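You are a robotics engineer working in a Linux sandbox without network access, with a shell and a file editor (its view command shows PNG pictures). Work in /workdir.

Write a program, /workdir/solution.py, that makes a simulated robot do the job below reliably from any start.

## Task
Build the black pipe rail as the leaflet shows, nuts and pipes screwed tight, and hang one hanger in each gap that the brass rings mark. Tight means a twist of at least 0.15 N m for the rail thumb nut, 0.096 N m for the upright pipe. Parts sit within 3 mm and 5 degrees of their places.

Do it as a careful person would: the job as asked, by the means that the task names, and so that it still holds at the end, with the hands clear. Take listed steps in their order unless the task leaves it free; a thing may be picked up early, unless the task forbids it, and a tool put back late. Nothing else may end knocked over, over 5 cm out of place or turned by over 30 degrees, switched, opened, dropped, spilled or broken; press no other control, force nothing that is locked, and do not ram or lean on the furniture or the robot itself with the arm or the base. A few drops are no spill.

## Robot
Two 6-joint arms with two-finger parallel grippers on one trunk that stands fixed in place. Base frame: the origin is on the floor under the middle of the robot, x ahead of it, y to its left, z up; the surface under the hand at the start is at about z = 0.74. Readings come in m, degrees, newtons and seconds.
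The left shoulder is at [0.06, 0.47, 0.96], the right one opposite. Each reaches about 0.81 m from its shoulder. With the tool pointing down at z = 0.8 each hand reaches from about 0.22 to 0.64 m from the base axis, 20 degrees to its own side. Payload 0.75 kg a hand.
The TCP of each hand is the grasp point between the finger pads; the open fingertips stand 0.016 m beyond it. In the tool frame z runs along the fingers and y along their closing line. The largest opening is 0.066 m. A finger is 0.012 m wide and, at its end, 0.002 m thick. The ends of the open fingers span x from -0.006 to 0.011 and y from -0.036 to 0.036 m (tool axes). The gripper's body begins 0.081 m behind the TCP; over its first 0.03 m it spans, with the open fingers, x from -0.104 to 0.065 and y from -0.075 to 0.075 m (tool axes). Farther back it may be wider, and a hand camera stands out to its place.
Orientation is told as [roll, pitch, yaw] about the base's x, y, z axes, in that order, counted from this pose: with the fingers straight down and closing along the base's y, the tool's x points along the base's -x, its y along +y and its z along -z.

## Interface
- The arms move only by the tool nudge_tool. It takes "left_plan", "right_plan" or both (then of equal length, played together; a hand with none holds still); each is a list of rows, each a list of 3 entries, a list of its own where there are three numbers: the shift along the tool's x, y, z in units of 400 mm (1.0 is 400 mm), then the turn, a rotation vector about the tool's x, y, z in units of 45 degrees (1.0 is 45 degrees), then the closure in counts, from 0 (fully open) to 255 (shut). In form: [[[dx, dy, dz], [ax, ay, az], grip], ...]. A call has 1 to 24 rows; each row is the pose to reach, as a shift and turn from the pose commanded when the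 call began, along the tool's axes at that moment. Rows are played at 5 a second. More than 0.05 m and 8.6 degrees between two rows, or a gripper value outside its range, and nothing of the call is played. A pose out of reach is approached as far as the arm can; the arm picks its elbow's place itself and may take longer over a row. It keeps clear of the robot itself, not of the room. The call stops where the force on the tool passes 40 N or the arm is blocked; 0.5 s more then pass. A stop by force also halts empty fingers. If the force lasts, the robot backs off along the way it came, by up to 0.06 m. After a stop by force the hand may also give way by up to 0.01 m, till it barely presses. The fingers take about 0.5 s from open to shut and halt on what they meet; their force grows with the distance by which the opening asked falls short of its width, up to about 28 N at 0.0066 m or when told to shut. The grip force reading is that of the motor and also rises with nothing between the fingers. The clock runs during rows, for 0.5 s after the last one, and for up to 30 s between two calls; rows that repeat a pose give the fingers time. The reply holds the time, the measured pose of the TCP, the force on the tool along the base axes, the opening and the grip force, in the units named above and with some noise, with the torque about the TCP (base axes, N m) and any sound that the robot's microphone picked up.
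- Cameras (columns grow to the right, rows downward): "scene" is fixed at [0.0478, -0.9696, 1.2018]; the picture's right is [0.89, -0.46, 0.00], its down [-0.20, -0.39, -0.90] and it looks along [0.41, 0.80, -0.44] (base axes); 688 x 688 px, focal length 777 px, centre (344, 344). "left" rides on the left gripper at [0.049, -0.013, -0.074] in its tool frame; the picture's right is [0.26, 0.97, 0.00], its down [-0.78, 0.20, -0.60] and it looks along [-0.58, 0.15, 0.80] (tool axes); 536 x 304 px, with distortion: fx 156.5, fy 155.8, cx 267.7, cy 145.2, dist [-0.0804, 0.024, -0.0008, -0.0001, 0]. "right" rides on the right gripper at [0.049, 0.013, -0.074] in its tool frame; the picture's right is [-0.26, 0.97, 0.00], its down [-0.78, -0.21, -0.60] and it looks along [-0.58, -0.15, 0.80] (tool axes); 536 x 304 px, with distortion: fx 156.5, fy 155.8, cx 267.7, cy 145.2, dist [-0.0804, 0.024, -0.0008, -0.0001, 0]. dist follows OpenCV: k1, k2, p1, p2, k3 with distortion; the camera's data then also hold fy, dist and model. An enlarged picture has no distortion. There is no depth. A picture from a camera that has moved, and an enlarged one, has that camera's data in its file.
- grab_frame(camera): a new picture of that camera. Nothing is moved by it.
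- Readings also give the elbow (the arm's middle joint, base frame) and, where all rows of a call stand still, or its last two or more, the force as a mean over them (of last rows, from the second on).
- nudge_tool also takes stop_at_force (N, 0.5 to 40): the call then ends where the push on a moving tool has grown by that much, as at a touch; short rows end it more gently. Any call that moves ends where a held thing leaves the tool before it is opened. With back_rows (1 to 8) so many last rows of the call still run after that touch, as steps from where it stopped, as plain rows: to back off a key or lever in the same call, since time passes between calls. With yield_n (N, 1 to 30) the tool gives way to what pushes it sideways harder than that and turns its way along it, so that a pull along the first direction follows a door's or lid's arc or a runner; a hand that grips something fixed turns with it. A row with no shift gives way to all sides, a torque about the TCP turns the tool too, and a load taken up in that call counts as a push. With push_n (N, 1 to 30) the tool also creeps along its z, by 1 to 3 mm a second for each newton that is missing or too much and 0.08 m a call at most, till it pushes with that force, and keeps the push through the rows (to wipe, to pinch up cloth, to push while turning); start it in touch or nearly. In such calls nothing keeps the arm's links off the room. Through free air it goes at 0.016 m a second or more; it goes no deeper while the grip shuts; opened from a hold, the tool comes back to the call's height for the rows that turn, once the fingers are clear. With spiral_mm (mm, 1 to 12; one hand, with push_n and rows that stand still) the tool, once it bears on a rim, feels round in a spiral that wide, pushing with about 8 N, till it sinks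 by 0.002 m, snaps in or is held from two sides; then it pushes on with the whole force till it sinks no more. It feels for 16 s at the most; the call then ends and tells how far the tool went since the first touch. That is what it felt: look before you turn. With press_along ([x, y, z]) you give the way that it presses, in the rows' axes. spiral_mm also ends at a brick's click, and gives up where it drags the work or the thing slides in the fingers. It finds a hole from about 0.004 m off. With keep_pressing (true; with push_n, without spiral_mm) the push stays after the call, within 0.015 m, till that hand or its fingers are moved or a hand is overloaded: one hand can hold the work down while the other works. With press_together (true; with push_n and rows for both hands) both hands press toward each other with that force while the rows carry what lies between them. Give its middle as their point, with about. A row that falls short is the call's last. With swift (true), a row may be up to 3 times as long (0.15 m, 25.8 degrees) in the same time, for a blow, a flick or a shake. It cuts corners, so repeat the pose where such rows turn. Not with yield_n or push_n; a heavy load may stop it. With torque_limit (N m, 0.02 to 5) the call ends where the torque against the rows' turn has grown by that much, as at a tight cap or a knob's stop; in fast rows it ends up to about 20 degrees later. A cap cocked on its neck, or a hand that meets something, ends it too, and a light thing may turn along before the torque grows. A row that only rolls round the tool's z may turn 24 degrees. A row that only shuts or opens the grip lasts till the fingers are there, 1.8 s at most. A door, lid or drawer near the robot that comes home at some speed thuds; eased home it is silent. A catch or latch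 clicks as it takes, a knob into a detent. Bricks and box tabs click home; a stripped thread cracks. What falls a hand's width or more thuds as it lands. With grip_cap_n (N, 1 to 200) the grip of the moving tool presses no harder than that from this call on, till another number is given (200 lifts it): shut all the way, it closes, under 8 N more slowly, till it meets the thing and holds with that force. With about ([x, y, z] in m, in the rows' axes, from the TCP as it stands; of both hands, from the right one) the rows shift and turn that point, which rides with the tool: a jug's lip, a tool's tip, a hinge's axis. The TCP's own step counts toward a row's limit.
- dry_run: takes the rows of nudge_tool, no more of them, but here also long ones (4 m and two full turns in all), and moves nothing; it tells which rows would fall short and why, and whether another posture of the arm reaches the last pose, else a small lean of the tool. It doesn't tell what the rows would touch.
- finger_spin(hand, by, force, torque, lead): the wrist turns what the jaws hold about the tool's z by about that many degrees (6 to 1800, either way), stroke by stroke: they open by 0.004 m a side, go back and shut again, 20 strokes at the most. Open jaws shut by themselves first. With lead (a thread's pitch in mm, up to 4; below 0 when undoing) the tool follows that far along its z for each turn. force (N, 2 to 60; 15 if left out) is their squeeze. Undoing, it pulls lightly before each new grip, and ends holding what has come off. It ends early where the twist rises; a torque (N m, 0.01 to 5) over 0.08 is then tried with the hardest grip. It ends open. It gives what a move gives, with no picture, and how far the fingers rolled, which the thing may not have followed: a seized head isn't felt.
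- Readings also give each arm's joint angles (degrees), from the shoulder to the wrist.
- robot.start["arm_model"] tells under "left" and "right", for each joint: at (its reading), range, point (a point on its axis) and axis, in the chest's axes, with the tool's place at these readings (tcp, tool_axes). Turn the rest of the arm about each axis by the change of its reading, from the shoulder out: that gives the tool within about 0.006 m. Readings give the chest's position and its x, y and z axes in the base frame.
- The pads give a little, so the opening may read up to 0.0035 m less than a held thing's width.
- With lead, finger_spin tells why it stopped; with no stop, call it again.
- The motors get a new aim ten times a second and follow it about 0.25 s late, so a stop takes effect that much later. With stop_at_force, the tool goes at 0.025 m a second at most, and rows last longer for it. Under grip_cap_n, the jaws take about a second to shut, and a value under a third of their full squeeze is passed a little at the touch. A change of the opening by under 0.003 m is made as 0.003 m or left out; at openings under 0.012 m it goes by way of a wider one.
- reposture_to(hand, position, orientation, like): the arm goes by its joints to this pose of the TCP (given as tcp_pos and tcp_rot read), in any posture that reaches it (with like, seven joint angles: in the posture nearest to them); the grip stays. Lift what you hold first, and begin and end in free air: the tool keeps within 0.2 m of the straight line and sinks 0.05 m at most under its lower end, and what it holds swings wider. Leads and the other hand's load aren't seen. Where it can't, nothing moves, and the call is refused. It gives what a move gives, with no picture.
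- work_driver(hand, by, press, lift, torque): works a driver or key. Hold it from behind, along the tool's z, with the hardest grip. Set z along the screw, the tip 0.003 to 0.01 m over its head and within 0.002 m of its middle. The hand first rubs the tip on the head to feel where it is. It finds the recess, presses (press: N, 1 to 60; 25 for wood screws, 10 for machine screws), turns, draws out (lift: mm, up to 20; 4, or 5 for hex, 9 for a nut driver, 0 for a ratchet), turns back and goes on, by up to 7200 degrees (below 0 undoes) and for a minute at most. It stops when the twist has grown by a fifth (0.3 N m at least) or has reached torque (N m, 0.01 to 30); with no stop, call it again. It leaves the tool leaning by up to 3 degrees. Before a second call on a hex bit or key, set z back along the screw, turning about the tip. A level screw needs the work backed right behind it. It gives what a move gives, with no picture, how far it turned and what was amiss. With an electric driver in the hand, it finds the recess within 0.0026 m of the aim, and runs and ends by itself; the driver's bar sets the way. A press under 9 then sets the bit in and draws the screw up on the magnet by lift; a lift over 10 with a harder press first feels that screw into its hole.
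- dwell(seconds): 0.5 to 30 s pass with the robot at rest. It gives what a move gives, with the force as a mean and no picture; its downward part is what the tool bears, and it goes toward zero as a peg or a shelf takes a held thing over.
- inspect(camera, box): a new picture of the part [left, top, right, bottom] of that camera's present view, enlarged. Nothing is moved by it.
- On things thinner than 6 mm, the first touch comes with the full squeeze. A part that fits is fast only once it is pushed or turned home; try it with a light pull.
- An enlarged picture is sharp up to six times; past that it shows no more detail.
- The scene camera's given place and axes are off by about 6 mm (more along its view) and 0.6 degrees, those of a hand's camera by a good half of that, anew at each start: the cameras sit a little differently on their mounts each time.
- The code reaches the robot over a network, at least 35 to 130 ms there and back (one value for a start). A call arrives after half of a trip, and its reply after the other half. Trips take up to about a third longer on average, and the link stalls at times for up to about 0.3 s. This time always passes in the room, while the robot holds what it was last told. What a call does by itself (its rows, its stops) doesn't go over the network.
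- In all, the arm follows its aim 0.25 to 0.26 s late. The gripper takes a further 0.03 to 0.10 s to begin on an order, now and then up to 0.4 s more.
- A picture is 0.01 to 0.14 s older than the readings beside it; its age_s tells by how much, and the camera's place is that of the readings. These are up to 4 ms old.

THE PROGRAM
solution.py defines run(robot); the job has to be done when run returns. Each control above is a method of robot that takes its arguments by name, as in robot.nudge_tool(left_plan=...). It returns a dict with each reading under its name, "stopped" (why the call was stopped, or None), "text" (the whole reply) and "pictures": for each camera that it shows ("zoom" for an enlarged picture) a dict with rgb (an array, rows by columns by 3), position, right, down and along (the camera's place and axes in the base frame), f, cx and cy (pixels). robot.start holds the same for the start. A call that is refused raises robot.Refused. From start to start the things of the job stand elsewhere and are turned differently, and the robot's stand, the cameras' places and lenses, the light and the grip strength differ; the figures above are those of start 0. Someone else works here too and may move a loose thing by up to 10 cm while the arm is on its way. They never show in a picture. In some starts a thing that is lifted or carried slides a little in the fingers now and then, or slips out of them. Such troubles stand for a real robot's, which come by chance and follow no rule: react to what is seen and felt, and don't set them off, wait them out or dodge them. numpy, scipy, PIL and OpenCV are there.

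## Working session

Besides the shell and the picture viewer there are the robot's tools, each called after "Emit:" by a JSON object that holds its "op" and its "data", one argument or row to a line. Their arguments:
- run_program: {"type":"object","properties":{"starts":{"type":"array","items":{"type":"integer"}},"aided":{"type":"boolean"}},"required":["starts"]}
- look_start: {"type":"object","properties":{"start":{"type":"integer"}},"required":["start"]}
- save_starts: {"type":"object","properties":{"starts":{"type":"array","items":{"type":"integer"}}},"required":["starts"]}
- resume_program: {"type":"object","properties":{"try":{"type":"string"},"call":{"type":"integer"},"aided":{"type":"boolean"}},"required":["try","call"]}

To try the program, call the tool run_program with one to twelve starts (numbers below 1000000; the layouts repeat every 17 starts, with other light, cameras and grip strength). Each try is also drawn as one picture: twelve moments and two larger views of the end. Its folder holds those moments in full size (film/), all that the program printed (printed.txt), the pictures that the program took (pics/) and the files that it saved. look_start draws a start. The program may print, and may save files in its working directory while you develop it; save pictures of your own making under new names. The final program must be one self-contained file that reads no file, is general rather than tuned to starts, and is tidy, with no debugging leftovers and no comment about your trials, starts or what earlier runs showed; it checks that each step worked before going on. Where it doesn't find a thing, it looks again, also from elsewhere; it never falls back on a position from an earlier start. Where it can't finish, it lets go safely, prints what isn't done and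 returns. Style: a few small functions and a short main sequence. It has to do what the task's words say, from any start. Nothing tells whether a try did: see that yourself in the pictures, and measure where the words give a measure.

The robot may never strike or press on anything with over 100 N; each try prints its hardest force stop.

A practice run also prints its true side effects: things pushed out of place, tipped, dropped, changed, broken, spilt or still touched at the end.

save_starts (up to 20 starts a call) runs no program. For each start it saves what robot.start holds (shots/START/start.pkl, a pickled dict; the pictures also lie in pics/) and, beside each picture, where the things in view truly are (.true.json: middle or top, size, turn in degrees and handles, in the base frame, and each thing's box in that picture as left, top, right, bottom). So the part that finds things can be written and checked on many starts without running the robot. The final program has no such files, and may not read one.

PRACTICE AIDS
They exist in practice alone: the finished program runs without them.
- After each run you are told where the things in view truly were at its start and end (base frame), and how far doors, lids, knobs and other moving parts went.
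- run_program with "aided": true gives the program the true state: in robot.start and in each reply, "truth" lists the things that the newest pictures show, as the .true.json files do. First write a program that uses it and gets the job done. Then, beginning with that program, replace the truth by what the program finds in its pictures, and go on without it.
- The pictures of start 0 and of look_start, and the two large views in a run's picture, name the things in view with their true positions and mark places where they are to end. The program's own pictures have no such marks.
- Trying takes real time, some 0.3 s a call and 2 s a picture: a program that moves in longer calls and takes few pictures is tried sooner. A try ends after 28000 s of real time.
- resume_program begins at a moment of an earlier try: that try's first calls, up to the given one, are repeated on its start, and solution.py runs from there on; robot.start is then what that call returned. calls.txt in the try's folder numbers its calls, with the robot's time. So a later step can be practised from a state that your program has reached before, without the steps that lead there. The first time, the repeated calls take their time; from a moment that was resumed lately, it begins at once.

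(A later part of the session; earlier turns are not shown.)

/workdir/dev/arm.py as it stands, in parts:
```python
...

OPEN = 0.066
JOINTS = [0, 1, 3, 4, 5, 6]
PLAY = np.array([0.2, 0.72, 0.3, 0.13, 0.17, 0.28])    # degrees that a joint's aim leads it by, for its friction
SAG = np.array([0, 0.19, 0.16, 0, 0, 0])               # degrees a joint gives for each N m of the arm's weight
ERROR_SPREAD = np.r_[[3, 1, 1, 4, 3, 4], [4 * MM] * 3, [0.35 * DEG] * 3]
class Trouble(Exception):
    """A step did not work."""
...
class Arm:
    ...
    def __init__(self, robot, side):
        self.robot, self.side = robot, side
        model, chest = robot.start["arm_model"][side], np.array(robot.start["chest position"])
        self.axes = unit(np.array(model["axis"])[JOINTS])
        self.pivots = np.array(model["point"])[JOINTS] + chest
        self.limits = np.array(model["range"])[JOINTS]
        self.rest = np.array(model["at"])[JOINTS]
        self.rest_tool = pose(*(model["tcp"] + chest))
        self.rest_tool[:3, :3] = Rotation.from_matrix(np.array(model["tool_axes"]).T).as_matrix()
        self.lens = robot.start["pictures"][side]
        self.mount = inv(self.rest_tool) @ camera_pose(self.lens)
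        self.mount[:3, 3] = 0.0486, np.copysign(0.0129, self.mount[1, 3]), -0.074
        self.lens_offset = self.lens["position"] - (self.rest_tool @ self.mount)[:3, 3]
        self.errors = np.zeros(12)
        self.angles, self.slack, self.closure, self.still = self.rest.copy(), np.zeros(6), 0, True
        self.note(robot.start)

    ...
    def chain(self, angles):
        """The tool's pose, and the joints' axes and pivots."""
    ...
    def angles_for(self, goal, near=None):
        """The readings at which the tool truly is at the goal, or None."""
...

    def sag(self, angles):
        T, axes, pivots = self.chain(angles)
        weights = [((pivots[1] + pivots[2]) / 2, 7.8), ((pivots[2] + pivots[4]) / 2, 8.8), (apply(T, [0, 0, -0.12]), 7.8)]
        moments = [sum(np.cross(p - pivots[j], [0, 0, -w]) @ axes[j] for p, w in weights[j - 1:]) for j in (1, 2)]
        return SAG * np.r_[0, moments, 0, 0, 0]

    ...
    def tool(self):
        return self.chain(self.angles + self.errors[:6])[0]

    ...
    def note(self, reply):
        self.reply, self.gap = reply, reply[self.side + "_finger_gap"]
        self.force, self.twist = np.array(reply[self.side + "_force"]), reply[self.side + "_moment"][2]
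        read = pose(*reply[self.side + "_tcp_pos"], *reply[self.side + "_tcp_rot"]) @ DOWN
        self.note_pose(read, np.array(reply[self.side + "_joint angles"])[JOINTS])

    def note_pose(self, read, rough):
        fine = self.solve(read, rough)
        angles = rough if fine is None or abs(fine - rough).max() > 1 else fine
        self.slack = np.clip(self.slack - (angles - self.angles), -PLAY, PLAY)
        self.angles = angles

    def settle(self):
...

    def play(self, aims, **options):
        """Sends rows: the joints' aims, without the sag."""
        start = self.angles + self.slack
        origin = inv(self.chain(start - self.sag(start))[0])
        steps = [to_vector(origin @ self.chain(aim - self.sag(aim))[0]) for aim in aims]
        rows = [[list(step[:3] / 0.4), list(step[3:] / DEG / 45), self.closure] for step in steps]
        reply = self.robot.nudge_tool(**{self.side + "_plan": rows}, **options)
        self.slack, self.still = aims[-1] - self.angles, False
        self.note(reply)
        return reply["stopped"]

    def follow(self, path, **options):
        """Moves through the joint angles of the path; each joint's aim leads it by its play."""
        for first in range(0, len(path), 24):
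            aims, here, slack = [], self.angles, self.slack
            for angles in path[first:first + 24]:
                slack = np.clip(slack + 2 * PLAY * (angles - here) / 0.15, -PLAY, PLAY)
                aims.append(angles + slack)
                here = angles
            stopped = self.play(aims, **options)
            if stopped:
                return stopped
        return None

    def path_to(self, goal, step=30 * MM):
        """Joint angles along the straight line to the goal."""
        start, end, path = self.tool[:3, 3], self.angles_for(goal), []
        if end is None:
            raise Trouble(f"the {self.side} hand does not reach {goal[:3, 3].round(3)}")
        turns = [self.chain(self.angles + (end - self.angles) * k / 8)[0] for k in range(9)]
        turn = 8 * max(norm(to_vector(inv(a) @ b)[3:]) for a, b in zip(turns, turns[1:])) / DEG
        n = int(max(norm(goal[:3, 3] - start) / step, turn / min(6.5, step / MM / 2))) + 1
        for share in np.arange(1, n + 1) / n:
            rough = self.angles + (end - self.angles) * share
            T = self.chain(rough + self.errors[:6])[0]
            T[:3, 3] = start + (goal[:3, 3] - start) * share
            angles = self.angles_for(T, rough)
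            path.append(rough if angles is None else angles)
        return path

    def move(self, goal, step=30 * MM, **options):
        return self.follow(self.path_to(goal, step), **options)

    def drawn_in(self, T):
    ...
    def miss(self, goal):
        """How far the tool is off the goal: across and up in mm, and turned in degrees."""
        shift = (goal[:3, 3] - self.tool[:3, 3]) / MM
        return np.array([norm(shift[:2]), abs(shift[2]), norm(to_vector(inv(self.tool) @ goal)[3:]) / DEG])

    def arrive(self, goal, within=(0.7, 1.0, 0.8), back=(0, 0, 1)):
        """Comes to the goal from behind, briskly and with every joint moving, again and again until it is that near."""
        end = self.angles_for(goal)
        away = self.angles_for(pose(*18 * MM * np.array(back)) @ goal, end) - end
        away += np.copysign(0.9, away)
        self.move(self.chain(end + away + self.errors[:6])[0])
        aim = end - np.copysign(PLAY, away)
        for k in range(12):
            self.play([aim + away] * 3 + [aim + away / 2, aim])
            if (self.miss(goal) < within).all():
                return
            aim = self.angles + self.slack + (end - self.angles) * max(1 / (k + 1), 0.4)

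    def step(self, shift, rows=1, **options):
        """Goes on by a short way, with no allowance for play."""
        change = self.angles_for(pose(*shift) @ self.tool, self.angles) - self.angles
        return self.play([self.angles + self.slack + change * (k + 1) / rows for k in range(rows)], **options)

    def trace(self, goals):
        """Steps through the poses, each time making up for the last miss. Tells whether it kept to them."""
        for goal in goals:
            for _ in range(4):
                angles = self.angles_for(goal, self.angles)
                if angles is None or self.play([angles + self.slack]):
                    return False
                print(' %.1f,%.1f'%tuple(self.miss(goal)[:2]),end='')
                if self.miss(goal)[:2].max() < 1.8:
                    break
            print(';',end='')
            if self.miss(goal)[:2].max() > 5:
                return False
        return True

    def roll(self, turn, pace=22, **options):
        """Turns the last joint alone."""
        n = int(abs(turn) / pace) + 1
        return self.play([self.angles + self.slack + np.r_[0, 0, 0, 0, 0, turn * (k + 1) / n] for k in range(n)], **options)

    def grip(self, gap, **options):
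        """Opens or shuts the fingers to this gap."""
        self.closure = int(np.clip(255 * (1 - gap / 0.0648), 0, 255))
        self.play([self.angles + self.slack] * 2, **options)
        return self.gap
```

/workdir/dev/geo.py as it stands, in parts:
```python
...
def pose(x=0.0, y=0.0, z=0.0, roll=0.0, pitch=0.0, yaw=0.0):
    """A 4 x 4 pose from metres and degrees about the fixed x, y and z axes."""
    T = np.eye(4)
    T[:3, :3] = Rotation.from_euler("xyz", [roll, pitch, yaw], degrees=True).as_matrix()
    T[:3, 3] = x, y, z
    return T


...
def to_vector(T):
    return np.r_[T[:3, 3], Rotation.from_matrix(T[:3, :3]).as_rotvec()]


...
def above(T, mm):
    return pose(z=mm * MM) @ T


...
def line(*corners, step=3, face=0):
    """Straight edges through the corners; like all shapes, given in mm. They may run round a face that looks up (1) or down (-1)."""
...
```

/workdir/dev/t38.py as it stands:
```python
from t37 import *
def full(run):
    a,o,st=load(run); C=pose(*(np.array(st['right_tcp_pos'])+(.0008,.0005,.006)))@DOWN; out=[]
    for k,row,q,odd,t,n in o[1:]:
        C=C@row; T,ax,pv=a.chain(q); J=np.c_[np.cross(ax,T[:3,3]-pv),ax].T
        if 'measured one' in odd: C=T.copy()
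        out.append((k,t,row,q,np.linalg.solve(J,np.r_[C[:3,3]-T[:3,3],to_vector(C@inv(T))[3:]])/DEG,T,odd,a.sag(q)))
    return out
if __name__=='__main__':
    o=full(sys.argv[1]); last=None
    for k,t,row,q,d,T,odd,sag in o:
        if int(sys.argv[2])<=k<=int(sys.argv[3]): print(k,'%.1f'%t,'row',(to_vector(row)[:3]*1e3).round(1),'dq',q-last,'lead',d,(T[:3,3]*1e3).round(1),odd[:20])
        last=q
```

```bash
cd /workdir/dev; cat > t39.py <<'E'
from t38 import *
for s in range(136,144):
    o=full(f'038_start{s}'); seg=[[]]; last=None
    for k,t,row,q,d,T,odd,sag in o:
        if 'measured one' in odd: seg.append([])
        elif last is not None and norm(row[:3,3])>.015 and q[2]>40: seg[-1].append((np.tanh((q-last)/.5),d,sag))
        last=q
    print(s)
    for g in seg:
        if len(g)<14: continue
        S,D,G=map(np.array,zip(*g)); line=''
        for j in range(6):
            y=D[:,j]+.6*G[:,j]; A=np.c_[np.ones(len(y)),S[:,j]]; w=np.ones(len(y))
            for _ in range(5): c=np.linalg.lstsq(A*w[:,None],y*w,rcond=None)[0]; r=y-A@c; w=1/np.sqrt(1+(r/.3)**2)
            line+=' | %5.2f %4.2f %4.2f'%(*c,1.5*np.median(abs(r)))
        print('  %3d'%len(g),line)
E
python t39.py
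```

```text
136
   40  | -0.02 0.21 0.16 | -0.24 0.76 0.24 | -0.11 0.61 0.28 |  0.01 0.17 0.18 | -0.25 0.18 0.23 |  0.05 0.27 0.25
  101  | -0.01 0.31 0.16 |  0.36 0.71 0.29 |  0.25 0.49 0.49 |  0.13 0.12 0.21 | -0.17 0.18 0.30 |  0.03 0.38 0.29
137
   31  | -0.06 0.29 0.17 | -0.48 0.68 0.29 | -0.09 0.57 0.28 |  0.04 0.06 0.15 |  0.11 0.18 0.18 |  0.02 0.42 0.23
   65  | -0.00 0.33 0.23 |  0.53 0.60 0.24 | -0.06 0.61 0.41 | -0.08 0.14 0.27 |  0.28 0.16 0.29 |  0.14 0.52 0.31
   23  |  0.21 0.52 0.16 |  1.54 0.83 0.20 | -0.42 0.51 0.24 | -0.02 0.17 0.18 |  0.28 0.11 0.16 |  0.08 0.39 0.24
   38  | -0.07 0.25 0.21 |  0.76 0.84 0.23 |  0.17 0.52 0.42 | -0.13 0.22 0.18 |  0.19 0.12 0.36 |  0.75 0.44 0.22
   15  |  0.42 0.34 0.34 |  0.79 0.88 0.64 |  0.19 0.33 1.13 | -0.03 0.15 0.95 |  0.17 0.31 0.42 |  1.38 0.54 0.93
   17  |  0.23 0.26 0.23 |  0.37 0.67 0.11 |  0.13 0.47 0.13 | -0.03 0.11 0.13 | -0.10 0.17 0.19 |  0.21 0.26 0.23
   17  |  0.16 0.18 0.18 |  0.41 0.62 0.16 |  0.04 0.57 0.23 |  0.25 0.13 0.19 |  0.01 0.25 0.21 |  0.66 -0.14 0.20
138
   19  | -0.01 0.27 0.16 | -0.13 0.76 0.20 | -0.27 0.53 0.20 |  0.02 0.14 0.16 |  0.04 0.17 0.21 | -0.10 0.30 0.28
   25  |  0.24 0.18 0.27 |  0.72 0.67 0.30 |  0.17 0.45 0.36 | -0.22 0.28 0.63 |  0.08 0.23 0.29 |  0.19 0.43 0.49
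   25  | -0.01 0.28 0.17 |  0.41 0.71 0.19 |  0.28 0.37 0.53 |  0.07 0.10 0.25 | -0.12 0.05 0.32 | -0.15 0.27 0.26
   15  |  0.03 0.32 0.09 |  0.66 0.66 0.19 | -0.05 0.44 0.30 | -0.08 0.10 0.10 |  0.07 0.19 0.19 |  0.01 0.29 0.17
   51  | -0.01 0.26 0.19 |  0.28 0.71 0.36 |  0.05 0.46 0.48 | -0.14 0.13 0.26 | -0.04 0.14 0.38 |  0.08 0.42 0.35
139
   28  | -0.00 0.19 0.19 | -0.00 0.81 0.19 | -0.19 0.56 0.48 |  0.02 0.20 0.15 | -0.18 0.20 0.24 |  0.15 0.35 0.23
   29  |  0.05 0.25 0.19 |  0.44 0.77 0.15 |  0.12 0.60 0.23 |  0.07 0.10 0.28 | -0.06 0.24 0.33 |  0.17 0.42 0.20
   17  | -0.10 0.38 0.16 |  0.77 0.70 0.15 |  0.02 0.56 0.28 |  0.19 0.13 0.16 |  0.33 0.22 0.24 | -0.32 0.44 0.22
   73  |  0.08 0.33 0.31 |  0.69 0.74 0.32 |  0.11 0.47 0.49 | -0.18 0.12 0.19 |  0.16 0.09 0.35 |  0.01 0.46 0.28
   40  |  0.04 0.41 0.20 |  0.77 0.89 0.15 |  0.25 0.38 0.25 | -0.15 0.13 0.11 |  0.07 0.02 0.20 |  0.71 0.44 0.20
140
   80  | -0.01 0.31 0.21 | -0.22 0.72 0.34 |  0.27 0.51 0.36 | -0.20 0.07 0.19 | -0.39 0.13 0.35 |  0.31 0.38 0.28
   31  |  0.82 0.08 0.15 |  1.15 0.70 0.38 | -0.49 0.74 0.36 | -0.17 -0.14 0.55 |  0.10 0.22 0.22 |  0.63 0.61 0.37
   46  |  0.11 0.35 0.19 |  0.34 0.92 0.33 |  0.03 0.39 0.48 | -0.25 0.22 0.15 | -0.03 0.02 0.37 |  0.14 0.27 0.21
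141
   57  | -0.06 0.28 0.20 | -0.13 0.75 0.29 | -0.10 0.47 0.41 |  0.08 0.20 0.21 | -0.27 0.05 0.29 |  0.03 0.34 0.29
142
   22  |  0.02 0.23 0.20 | -0.29 0.71 0.15 | -0.17 0.58 0.18 |  0.06 0.24 0.17 |  0.06 0.19 0.26 |  0.01 0.52 0.31
   85  | -0.08 0.22 0.19 |  0.46 0.63 0.21 |  0.11 0.54 0.25 |  0.34 0.09 0.25 | -0.03 0.18 0.29 | -0.00 0.35 0.37
   34  |  0.06 0.22 0.14 |  0.14 0.87 0.29 |  0.31 0.25 0.33 | -0.13 0.15 0.15 | -0.16 0.03 0.34 |  0.08 0.25 0.17
   24  |  0.03 0.28 0.05 |  0.72 0.87 0.20 |  0.32 0.34 0.30 |  0.00 0.24 0.10 | -0.00 0.11 0.23 |  0.01 0.24 0.14
   33  |  0.50 0.31 0.27 |  1.20 0.57 0.26 | -0.25 0.34 0.31 |  0.50 -0.06 0.31 |  0.01 0.07 0.31 |  1.05 0.21 0.42
   27  | -0.20 0.25 0.19 |  0.30 0.62 0.25 |  0.20 0.37 0.30 | -0.03 0.22 0.37 | -0.04 0.24 0.28 |  1.23 0.20 0.31
143
   58  |  0.07 0.22 0.28 | -0.00 0.71 0.38 | -0.41 0.85 0.45 |  0.09 0.13 0.25 | -0.07 0.22 0.28 |  0.16 0.30 0.33
   73  | -0.00 0.25 0.24 |  0.56 0.65 0.25 |  0.24 0.57 0.42 | -0.20 0.12 0.31 | -0.08 0.18 0.28 | -0.01 0.27 0.29
   69  |  0.51 0.17 0.26 |  0.94 0.74 0.38 | -0.60 0.61 0.67 | -0.36 0.21 0.33 |  0.27 0.17 0.39 |  0.66 0.24 0.37
   22  |  0.09 0.28 0.16 |  0.70 0.75 0.35 |  0.42 0.34 0.43 | -0.02 0.11 0.09 | -0.05 0.06 0.25 |  0.14 0.25 0.17
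```

```bash
cd /workdir/dev; cat > t40.py <<'E'
from t38 import *
data=[]
for s in range(136,144):
    o=full(f'038_start{s}'); segs=[[]]; last=None
    for e in o:
        k,t,row,q,d,T,odd,sag=e
        if 'measured one' in odd: segs.append([])
        segs[-1].append((e,None if last is None else q-last)); last=q
    for g in segs:
        F=[(np.tanh(dq/.5),e[4]+.6*e[7]) for e,dq in g[1:] if dq is not None and norm(e[2][:3,3])>.015 and e[3][2]>40]
        c=None
        if len(F)>=14:
            S,Y=map(np.array,zip(*F)); c=np.median(Y-S*[.27,.72,.52,.14,.17,.36],axis=0)
        data.append((g,c))
def run(band,leak,sk):
    E=[];H=[]
    for g,c in data:
        off=np.zeros(6)
        for i,(e,dq) in enumerate(g):
            y=e[4]+sk*e[7]; b=y-off; off+=leak*(b-np.clip(b,-band,band))
            if c is not None and i+1<len(g):
                r=to_vector(g[i+1][0][2]); r0=to_vector(e[2])
                if abs(r[2]-.003)<3e-4 and abs(r0[2]-.003)>3e-4: E.append(off-c-(sk-.6)*e[7]); H.append(y-c-(sk-.6)*e[7])
    return np.array(E),np.array(H)
for band,leak,sk in [(PLAY,1,1),(np.array([.27,.72,.52,.14,.17,.36]),.3,.6),(np.array([.27,.72,.52,.14,.17,.36]),.1,.6),(np.array([.5,1,.8,.35,.45,.6]),1,.6),(np.array([.5,1,.8,.35,.45,.6]),.5,.6),(np.array([.4,.85,.65,.25,.3,.5]),.25,.6)]:
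    E,H=run(band,leak,sk); print(band,leak,len(E),np.sqrt((E**2).mean(0)),E.mean(0))
print('true lead rms',np.sqrt((H**2).mean(0)),H.mean(0))
E
python t40.py
```

```text
[0.2  0.72 0.3  0.13 0.17 0.28] 1 71 [0.26 0.34 0.51 0.2  0.28 0.3 ] [-0.    0.13  0.23  0.03 -0.1  -0.03]
[0.27 0.72 0.52 0.14 0.17 0.36] 0.3 71 [0.16 0.26 0.29 0.21 0.2  0.22] [-0.02  0.04  0.07 -0.   -0.08  0.  ]
[0.27 0.72 0.52 0.14 0.17 0.36] 0.1 71 [0.11 0.25 0.21 0.21 0.15 0.18] [-0.03 -0.03  0.04 -0.08 -0.06  0.03]
[0.5  1.   0.8  0.35 0.45 0.6 ] 1 71 [0.17 0.29 0.35 0.22 0.25 0.23] [-0.03  0.01  0.04  0.01 -0.08 -0.02]
[0.5  1.   0.8  0.35 0.45 0.6 ] 0.5 71 [0.13 0.26 0.28 0.21 0.2  0.23] [-0.03 -0.02  0.   -0.03 -0.06  0.02]
[0.4  0.85 0.65 0.25 0.3  0.5 ] 0.25 71 [0.12 0.25 0.26 0.21 0.17 0.22] [-0.03 -0.02  0.03 -0.05 -0.07  0.03]
true lead rms [0.29 0.71 0.61 0.21 0.35 0.32] [-0.    0.6   0.28  0.02 -0.11 -0.01]
```

```bash
cd /workdir; sed -n 48,116p runs/038_start142/out.txt | cut -c1-170; grep -A8 "pipe \[" runs/027_start119/out.txt | head -40 | cut -c1-170
```

```text
take nut [ 336.4 -390.4  745.3] 0.75 miss [0.4  0.99 0.39] clear 0.017
  post [-2.9  2.2  0.6 -0.  -0.1 -0.2] 0.64
  at [ 0.1  0.4 16.4  0.2 -0.1  0.2]
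  lower 8.0 left -1.3 [0.6 1.5 1.9]
  lower 8.4 left 7.4 [-3.3 -3.3  9.3]
  at [ 1.1  1.1  5.4  0.7 -0.6 -0. ]
  regrip 0.85 [0.9 1.  0.3][-0.9 -0.9  5.5] J6 125 0.17 0.00
  regrip 0.77 [0.6 0.1 0.3][-0.6 -1.2  4.3] J6 125 0.1 0.00
  regrip 0.79 [0.7 0.9 0.3][-0.8 -1.3  3.7] J6 125 0.12 0.00
  regrip 0.77 [0.6 0.5 0.2][-0.4 -1.7  3. ] J6 125 0.09 0.00
  regrip 0.80 [0.6 0.5 0.2][-0.6 -1.3  2.1] J6 125 0.14 0.00
  regrip 0.75 [0.4 0.5 0.2][-0.6 -0.6  1.3] J6 125 0.09 0.00
  regrip 0.79 [0.2 1.  0.2][-0.6 -0.8  0.8] J6 125 0.07 0.00
  regrip 0.75 [0.1 0.4 0.1]  ! 485 row 14 T
[0.31, 0.3, 0.35, 0.2][-0.6 -0.7 -0.2] J6 7 0.2 0.21
  regrip 0.71 [0.3 0.9 0.2][0.26, 0.36, 0.34, 0.36, 0.41, 0.19][ 0.4 -1.3 -0.8] J6 -130 0.19 0.26
nut [-0.2 -1.  -0.8 -1.   0.  -0. ] 0.75
== 03: call 514 t=711 cpu=65 15:55
>> 4 thumb nut [1, -1]
take nut [ 337.5 -433.3  745.2] 0.73 miss [0.77 0.47 0.13] clear 0.019
  post [ 0.4 -0.4 -0.2  0.   0.  -0.3] 0.85
  at [ 0.6 -0.2 16.3 -0.3 -0.  -0. ]
  lower 8.0 left 7.7 [-2.2 -1.9 10.9]
  at [ 1.  -0.8 16.  -0.4 -0.2 -0.1]
  ! 540 the right tool went since the first touch: [-0.0048, -0.0035, -0.0102] row 2 (right hand): it sank and bears again, or is held from two sides
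  spiral [-3.7  1.3  5.7 -0.9 -1.2  0. ] [5.3 3.1 2.8]
  lower 8.2 left 8.1 [-0.1  0.9 12. ]
  at [-3.8  0.7  6.1 -1.5 -0.7  0. ]
  regrip 0.77 [0.6 1.  0.1][-4.2 -1.   6.2] J6 124 0.07 0.00
  regrip 0.79 [0.1 0.7 0.2][-3.9 -0.3  5.6] J6 125 0.07 0.00
  regrip 0.82 [0.5 0.9 0.2][-3.9 -0.2  4.5] J6 125 0.12 0.00
  regrip 0.77 [0.7 1.  0.2][-4.2 -0.   3.8] J6 125 0.07 0.00
  regrip 0.81 [0.6 1.1 0.4][-4.1 -0.1  3. ] J6 125 0.05 0.00
  regrip 0.76 [0.6 0.1 0.3][-4.4  0.5  1.9] J6 125 0.05 0.00
  regrip 0.78 [0.6 0.1 0.2][-4.1  0.4  1.4] J6 125 0.11 0.00
  regrip 0.80 [0.5 0.1 0.1]  ! 647 row 15 T
[0.42, 0.45, 0.34][-4.1  0.5  0.2] J6 17 0.34 0.35
  regrip 0.75 [0.6 0.  0.2][0.2, 0.0, 0.19, 0.43, 0.4, 0.18][-4.1  0.5 -0. ] J6 -129 0.18 0.33
nut [-4.2  0.9  0.1 -0.5 -0.2 -0. ] 0.80
== 04: call 670 t=952 cpu=67 16:01
>> 5 thumb nut [-1, 1]
take nut [ 337.1 -476.   745.2] 0.72 miss [0.82 0.17 0.34] clear 0.018
  inhand nut [ 0.3 -1.4  1.2 -0.7  0.5  0. ] 0.84 0.0228
  post [-4.   3.6 -0.4 -0.  -0.1 -0.6] 0.64
  at [-0.6 -0.3 16.7 -0.1 -0.   0.2]
  lower 8.0 left -0.5 [ 1.9 -0.6  2.3]
  inhand nut [ 0.3  0.6 -0.6  1.2 -0.3  0. ] 0.89 0.0228
  lower 9.3 left 5.3 [-0.4 -0.8 11.4]
  at [-0.6 -0.6  3.3  1.3 -0.3  0.5]
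  regrip 0.74 [0.3 1.1 0.4][ 0.  -0.2  4.6] J6 123 0.17 0.00
  regrip 0.68 [0.6 0.9 0.3][0.3 0.1 4.1] J6 125 0.06 0.00
  regrip 0.70 [0.6 0.1 0.4][0.3 0.1 3.5] J6 125 0.2 0.00
  regrip 0.78 [0.1 0.1 0.1][ 0.2 -0.8  2.8] J6 125 0.21 0.00
  regrip 0.69 [0.5 0.7 0.2][ 0.3 -0.6  2. ] J6 125 0.2 0.00
  regrip 0.71 [0.5 0.4 0.3][ 0.6 -1.   1.3] J6 125 0.09 0.00
  regrip 0.68 [0.4 1.1 0.3][ 0.4 -1.5  0.3] J6 125 0.1 0.00
  regrip 0.70 [0.2 0.7 0.2]  ! 794 row 13 T
[0.34, 0.39, 0.39, 0.27, 0.26, 0.2][ 0.5 -1.6 -0.3] J6 15 0.2 0.22
  regrip 0.72 [0.4 0.8 0.2][0.25, 0.25, 0.3, 0.29, 0.35, 0.26, 0.09][ 0.6 -1.2 -0.8] J6 -123 0.09 0.13
  regrip 0.70 [0.6 0.4 0.4][0.35, 0.21, 0.3, 0.09, 0.24, 0.37, 0.34, 0.25][ 0.3 -0.7 -0.8] J6 -116 0.25 0.18
  regrip 0.73 [0.8 0.9 0.3][0.16, 0.25, 0.33, 0.27, 0.11][-0.  -1.3 -0.7] J6 -135 0.11 0.10
  regrip 0.73 [0.4 0.8 0.3][0.09, 0.22, 0.32, 0.28, 0.31, 0.19][-1.  -1.2 -1.1] J6 -129 0.19 0.14
  regrip 0.72 [0.3 0.7 0.3][0.12, 0.2, 0.09, 0.35, 0.44, 0.24, 0.14][-0.9 -1.1 -0.9] J6 -123 0.14 0.18
  regrip 0.66 [0.5 0.5 0.2][0.32, 0.25, -0.01][-1.  -1.2 -1. ] J6 -146 -0.01 0.08
  regrip 0.67 [0.3 0.8 0.3][0.35, 0.3, 0.21, 0.13, 0.27, 0.9, 0.54][-1.3 -1.3 -0.9] J6 -123 0.54 0.37
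nut [-3.1  0.6  0.8  0.4  0.1  0. ] 0.12
== 05: call 930 t=1287 cpu=69 16:07
>> 6 thumb nut [-1, -1]
take nut [ 337.3 -519.   745.5] 0.78 miss [0.44 0.01 0.26] clear 0.013
take pipe [ 534.  -403.1  745. ] 0.75 miss [1.16 1.73 0.37] clear 0.026
  inhand pipe [ 1.1  0.4 -1.3  0.3 -0.8 -0. ] 0.59 0.016
  inhand pipe [ 4.6  1.   0.5  0.1 -0.5  0.1] 0.49 0.016
  post [-0.6  0.3 -0.2  0.  -0.  -0.2] 0.87
  at [ 0.3  0.1 14.3 -0.  -0.1 -0.2]
  lower 8.0 left -1.0 [3.6 2.3 5. ]
  inhand pipe [-4.1 -0.4 -0.6  0.   0.8 -0. ] 0.82 0.016
  lower 7.0 left 6.6 [ 7.2  4.3 11.7]
  at [-0.8  0.3  4.6  0.1 -0.1 -0.1]
  regrip 0.85 [0.5 0.2 0.1][-0.4 -0.   4.9] J6 164 [3.7 2.5 5.2] 0.11 0.016
  regrip 0.87 [0.7 0.  0.2][-0.1 -0.   4. ] J6 165 [ 0.6 -0.7  2.9] 0.14 0.016
  regrip 0.81 [0.3 0.9 0.4][ 0.2 -0.3  2.8] J6 165 [6.7 5.2 9.1] 0.1 0.016
  regrip 0.83 [0.1 0.3 0.2][ 0.2 -0.3  1.6] J6 165 [2.3 1.7 2.4] 0.23 0.0163
  regrip 0.78 [0.8 0.2 0.3]  ! 1131 row 2 T
[ 0.  -0.3  0.9] J6 -152 [-6.7 -4.2 -2. ] -0.16 0.0163
--
pipe [-1.  -0.5  0.8 -0.1  0.1 -0. ] 0.78
take pipe [ 533.6 -493.3  744.9] 0.72 miss [1.04 0.81 0.29] clear 0.096
  inhand pipe [-0.2  0.  -0.9 -0.2 -0.4  0. ] 0.55 0.016
  inhand pipe [ 5.6 -0.   0.8  0.  -1.9 -0. ] 0.70 0.016
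  post [-1.2  0.1  0.7  0.   0.1 -0. ] 0.82
  at [-0.9  0.2 13.3  0.1  0.2  0.2]
  lower 8.0 left 0.3 [-0.4  0.6  7. ]
  at [-1.1  0.7  4.9  0.1  0.3  0.2]
  regrip 0.86 [0.3 0.2 0.3][0.5 0.1 5.3] J6 165 [ 1.5  2.4 -0.1] 0.06 0.016
  regrip 0.87 [0.4 0.9 0.2][ 1.  -0.4  4.2] J6 165 [-2.  -0.4  3.5] 0.07 0.016
  regrip 0.86 [0.3 0.4 0.2][ 0.8 -1.   2.9] J6 165 [1.  2.  0.3] 0.05 0.016
  regrip 0.85 [0.6 0.6 0.3]  ! 1424 row 9 T
--
pipe [-0.5 -2.   1.2 -0.   0.1 -0. ] 0.81
== pipes: call 1440 t=2065
take collar [ 434.6 -397.5  743.4] 0.85 miss [1.53 1.21 0.27] clear 0.028
  inhand collar [ 0.4 -1.5 -0.  -0.2 -0.1 -0.1] 0.92 0.024
  post [-0.5 -1.1 -0.  -0.   0.1  0.4] 0.87
  at [  0.8   0.3 141.3   0.1  -0.1   0.1]
  lower 8.0 left 0.1 [3.2 3.2 3.5]
  at [-0.2 -0.4 41.8  0.  -0.1  0.1] [1.5 1.3 3.6]
  lower 5.8 left 1.3 [ 2.7  2.8 13. ]
```

```bash
cd /workdir; mkdir -p old/c6; cp dev/{geo,parts,arm,see,drag,task,left,main,go,rec}.py old/c6/; cd dev
python - <<'E'
import re
s=open('arm.py').read()
s=s.replace("""PLAY = np.array([0.2, 0.72, 0.3, 0.13, 0.17, 0.28])    # degrees that a joint's aim leads it by, for its friction
SAG = np.array([0, 0.19, 0.16, 0, 0, 0])               # degrees a joint gives for each N m of the arm's weight""",
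"""PLAY = np.array([0.27, 0.72, 0.5, 0.14, 0.17, 0.36])   # degrees that a joint's aim leads it by, for its friction
SAG = np.array([0, 0.115, 0.1, 0, 0, 0])               # degrees a joint gives for each N m of the arm's weight""")
s=s.replace("""        self.angles, self.slack, self.closure, self.still = self.rest.copy(), np.zeros(6), 0, True
""","""        self.angles, self.slack, self.closure, self.still, self.load = self.rest.copy(), np.zeros(6), 0, True, None
""")
s=s.replace("""        self.slack = np.clip(self.slack - (angles - self.angles), -PLAY, PLAY)
        self.angles = angles
""","""        self.slack = self.slack - (angles - self.angles)
        self.angles = angles
""")
s=s.replace("""        self.slack, self.still = aims[-1] - self.angles, False
        self.note(reply)
        return reply["stopped"]
""","""        self.slack, self.still = aims[-1] - self.angles, False
        self.note(reply)
        if "commanded pose is now the measured one" in reply["text"]:
            self.slack = self.sag(self.angles)
        self.slack += 0.15 * np.clip(np.clip(self.slack, -PLAY, PLAY) - self.slack, -1, 1)
        return reply["stopped"]
""")
s=s.replace("""            aims, here, slack = [], self.angles, self.slack
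""","""            aims, here, slack = [], self.angles, np.clip(self.slack, -PLAY, PLAY)
""")
s=s.replace("""    def move(self, goal, step=30 * MM, **options):
        return self.follow(self.path_to(goal, step), **options)
""","""    def move(self, goal, step=30 * MM):
        stopped = self.follow(self.path_to(goal, step))
        if stopped:
            raise Trouble(stopped)
""")
s=s.replace("""    def step(self, shift, rows=1, **options):
        \"\"\"Goes on by a short way, with no allowance for play.\"\"\"
        change = self.angles_for(pose(*shift) @ self.tool, self.angles) - self.angles
        return self.play([self.angles + self.slack + change * (k + 1) / rows for k in range(rows)], **options)
""","""    def sink(self, mm, leading=1):
        \"\"\"Aims that much lower. Only the leading joints keep their lead; the others creep no further.\"\"\"
        lower = self.angles_for(above(self.tool, -mm), self.angles)
        if lower is None:
            raise Trouble(f"the {self.side} hand gets no lower")
        return self.play([lower + self.slack * leading])
""")
open('arm.py','w').write(s)
E
grep -n "\.step(\|stop_at_force\|\.move(.*=" task.py left.py see.py drag.py
```

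```text
task.py:72:        arm.step((0, 0, -25 * MM), rows=2)
task.py:88:        arm.step((0, 0, -step * MM))
task.py:211:        arm.move(above(job.base @ place, lowest + 6) @ inv(held), 8 * MM, stop_at_force=20)
task.py:264:        arm.step((0, 0, -1 * MM))
drag.py:74:    arm.move(arm.drawn_in(pose(z=0.04) @ arm.tool))
```

```bash
cd /workdir/dev; python - <<'E'
s=open('arm.py').read()
s=s.replace("""        start = self.angles + self.slack
        origin = inv(self.chain(start - self.sag(start))[0])
""","""        start = self.angles + self.slack
        aims = [(start + aims[0]) / 2] * int(abs(self.slack).max() > 1.5) + aims
        origin = inv(self.chain(start - self.sag(start))[0])
""")
s=s.replace("""        for first in range(0, len(path), 24):""","""        for first in range(0, len(path), 23):""").replace("path[first:first + 24]","path[first:first + 23]")
a=s.index("    def sink(self"); b=s.index("    def trace(self")
s=s[:a]+'''    def step(self, goal, leading=1):
        """Shifts the aim by what the tool is off a near goal. Joints that are not leading drop their lead and creep no further."""
        angles = self.angles_for(goal, self.angles)
        stopped = "the hand gets no further" if angles is None else self.play([angles + self.slack * leading])
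        if stopped:
            raise Trouble(stopped)

'''+s[b:]
s=s.replace("""                angles = self.angles_for(goal, self.angles)
                if angles is None or self.play([angles + self.slack]):
                    return False
""","""                self.step(goal)
""")
s=s.replace("""            self.play([aim + away] * 3 + [aim + away / 2, aim])
            if (self.miss(goal) < within).all():
""","""            if self.play([aim + away] * 3 + [aim + away / 2, aim]):
                raise Trouble(self.reply["stopped"])
            if (self.miss(goal) < within).all():
""")
s=s.replace("""        end = self.angles_for(goal)
        away = self.angles_for(pose(*18 * MM * np.array(back)) @ goal, end) - end
""","""        end = self.path_to(goal)[-1]
        away = self.angles_for(above(goal, 1), end)
        away = 18 * (away - end) if away is not None else np.zeros(6)
""").replace("def arrive(self, goal, within=(0.7, 1.0, 0.8), back=(0, 0, 1)):","def arrive(self, goal, within=(0.7, 1.0, 0.8)):").replace("Comes to the goal from behind","Comes to the goal from above")
s=s.replace("""        end = self.path_to(goal)[-1]
        away = self.angles_for(above(goal, 1), end)
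        away = 18 * (away - end) if away is not None else np.zeros(6)
        away += np.copysign(0.9, away)
""","""        end = self.reaching(goal)
        away = self.reaching(above(goal, 18), end) - end
        away += np.copysign(0.9, away)
""")
s=s.replace("""    def sag(self, angles):""",'''    def reaching(self, goal, near=None):
        angles = self.angles_for(goal, near)
        if angles is None:
            raise Trouble(f"the {self.side} hand does not reach {goal[:3, 3].round(3)}")
        return angles

    def sag(self, angles):''')
s=s.replace("""        start, end, path = self.tool[:3, 3], self.angles_for(goal), []
        if end is None:
            raise Trouble(f"the {self.side} hand does not reach {goal[:3, 3].round(3)}")
""","""        start, end, path = self.tool[:3, 3], self.reaching(goal), []
""")
s=s.replace("""        angles = self.angles_for(goal, self.angles)
        stopped = "the hand gets no further" if angles is None else self.play([angles + self.slack * leading])
        if stopped:
            raise Trouble(stopped)
""","""        self.play([self.reaching(goal, self.angles) + self.slack * leading])
""")
# stops raise, unless they are wanted
s=s.replace("""    def play(self, aims, **options):
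        \"\"\"Sends rows: the joints' aims, without the sag.\"\"\"""","""    def play(self, aims, may_stop=False, **options):
        \"\"\"Sends rows: the joints' aims, without the sag. Tells whether the call was stopped.\"\"\"""")
s=s.replace("""        return reply["stopped"]

    def follow""","""        if reply["stopped"] and not may_stop:
            raise Trouble(reply["stopped"].split(";")[0])
        return bool(reply["stopped"])

    def follow""")
s=s.replace("""            stopped = self.play(aims, **options)
            if stopped:
                return stopped
        return None
""","""            if self.play(aims, **options):
                return
""")
s=s.replace("""        stopped = self.follow(self.path_to(goal, step))
        if stopped:
            raise Trouble(stopped)
""","""        self.follow(self.path_to(goal, step))
""")
s=s.replace("""            if self.play([aim + away] * 3 + [aim + away / 2, aim]):
                raise Trouble(self.reply["stopped"])
""","""            self.play([aim + away] * 3 + [aim + away / 2, aim])
""")
a=s.index("    def roll(self")
s=s[:a]+'''    def roll(self, turn, pace=22, **options):
        """Turns the last joint alone. Tells whether something stopped it."""
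        n = int(abs(turn) / pace) + 1
        aims = [self.angles + self.slack + np.r_[0, 0, 0, 0, 0, turn * (k + 1) / n] for k in range(n)]
        return self.play(aims, may_stop=True, **options)

    def grip(self, mm, leading=1):
        """Opens or shuts the fingers to this gap. Gives the gap that they come to."""
        self.closure = int(np.clip(255 * (1 - mm / 64.8), 0, 255))
        self.play([self.angles + self.slack * leading] * 2, may_stop=True)
        return self.gap / MM
'''
s=s.replace("OPEN = 0.066","OPEN = 66")
open('arm.py','w').write(s)
E
sed -n '/# motion/,$p' arm.py
```

```text
    # motion

    def play(self, aims, may_stop=False, **options):
        """Sends rows: the joints' aims, without the sag. Tells whether the call was stopped."""
        start = self.angles + self.slack
        aims = [(start + aims[0]) / 2] * int(abs(self.slack).max() > 1.5) + aims
        origin = inv(self.chain(start - self.sag(start))[0])
        steps = [to_vector(origin @ self.chain(aim - self.sag(aim))[0]) for aim in aims]
        rows = [[list(step[:3] / 0.4), list(step[3:] / DEG / 45), self.closure] for step in steps]
        reply = self.robot.nudge_tool(**{self.side + "_plan": rows}, **options)
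        self.slack, self.still = aims[-1] - self.angles, False
        self.note(reply)
        if "commanded pose is now the measured one" in reply["text"]:
            self.slack = self.sag(self.angles)
        self.slack += 0.15 * np.clip(np.clip(self.slack, -PLAY, PLAY) - self.slack, -1, 1)
        if reply["stopped"] and not may_stop:
            raise Trouble(reply["stopped"].split(";")[0])
        return bool(reply["stopped"])

    def follow(self, path, **options):
        """Moves through the joint angles of the path; each joint's aim leads it by its play."""
        for first in range(0, len(path), 23):
            aims, here, slack = [], self.angles, np.clip(self.slack, -PLAY, PLAY)
            for angles in path[first:first + 23]:
                slack = np.clip(slack + 2 * PLAY * (angles - here) / 0.15, -PLAY, PLAY)
                aims.append(angles + slack)
                here = angles
            if self.play(aims, **options):
                return

    def path_to(self, goal, step=30 * MM):
        """Joint angles along the straight line to the goal."""
        start, end, path = self.tool[:3, 3], self.reaching(goal), []
        turns = [self.chain(self.angles + (end - self.angles) * k / 8)[0] for k in range(9)]
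        turn = 8 * max(norm(to_vector(inv(a) @ b)[3:]) for a, b in zip(turns, turns[1:])) / DEG
        n = int(max(norm(goal[:3, 3] - start) / step, turn / min(6.5, step / MM / 2))) + 1
        for share in np.arange(1, n + 1) / n:
            rough = self.angles + (end - self.angles) * share
            T = self.chain(rough + self.errors[:6])[0]
            T[:3, 3] = start + (goal[:3, 3] - start) * share
            angles = self.angles_for(T, rough)
            path.append(rough if angles is None else angles)
        return path

    def move(self, goal, step=30 * MM):
        self.follow(self.path_to(goal, step))

    def drawn_in(self, T):
        """The pose, moved toward the shoulder as far as is needed to reach it."""
        wrist = apply(T, [0, 0, -0.2]) - self.pivots[1]
        over = max(norm(wrist[:2]) - np.sqrt(0.595 ** 2 - wrist[2] ** 2), 0)
        return pose(*-over * unit(wrist[:2])) @ T

    def travel(self, goal, height):
        """Goes up to that height, across, and down to the goal."""
        for T in (self.tool, goal):
            if T[2, 3] < height - 5 * MM:
                self.move(self.drawn_in(pose(z=height - T[2, 3]) @ T))
        self.move(goal)

    def heading(self, point):
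        return np.arctan2(*(point[:2] - self.pivots[0, :2])[::-1]) / DEG

    def miss(self, goal):
        """How far the tool is off the goal: across and up in mm, and turned in degrees."""
        shift = (goal[:3, 3] - self.tool[:3, 3]) / MM
        return np.array([norm(shift[:2]), abs(shift[2]), norm(to_vector(inv(self.tool) @ goal)[3:]) / DEG])

    def arrive(self, goal, within=(0.7, 1.0, 0.8)):
        """Comes to the goal from above, briskly and with every joint moving, again and again until it is that near."""
        end = self.reaching(goal)
        away = self.reaching(above(goal, 18), end) - end
        away += np.copysign(0.9, away)
        self.move(self.chain(end + away + self.errors[:6])[0])
        aim = end - np.copysign(PLAY, away)
        for k in range(12):
            self.play([aim + away] * 3 + [aim + away / 2, aim])
            if (self.miss(goal) < within).all():
                return
            aim = self.angles + self.slack + (end - self.angles) * max(1 / (k + 1), 0.4)

    def step(self, goal, leading=1):
        """Shifts the aim by what the tool is off a near goal. Joints that are not leading drop their lead and creep no further."""
        self.play([self.reaching(goal, self.angles) + self.slack * leading])

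    def trace(self, goals):
        """Steps through the poses, each time making up for the last miss. Tells whether it kept to them."""
        for goal in goals:
            for _ in range(4):
                self.step(goal)
                print(' %.1f,%.1f'%tuple(self.miss(goal)[:2]),end='')
                if self.miss(goal)[:2].max() < 1.8:
                    break
            print(';',end='')
            if self.miss(goal)[:2].max() > 5:
                return False
        return True

    def roll(self, turn, pace=22, **options):
        """Turns the last joint alone. Tells whether something stopped it."""
        n = int(abs(turn) / pace) + 1
        aims = [self.angles + self.slack + np.r_[0, 0, 0, 0, 0, turn * (k + 1) / n] for k in range(n)]
        return self.play(aims, may_stop=True, **options)

    def grip(self, mm, leading=1):
        """Opens or shuts the fingers to this gap. Gives the gap that they come to."""
        self.closure = int(np.clip(255 * (1 - mm / 64.8), 0, 255))
        self.play([self.angles + self.slack * leading] * 2, may_stop=True)
        return self.gap / MM
```

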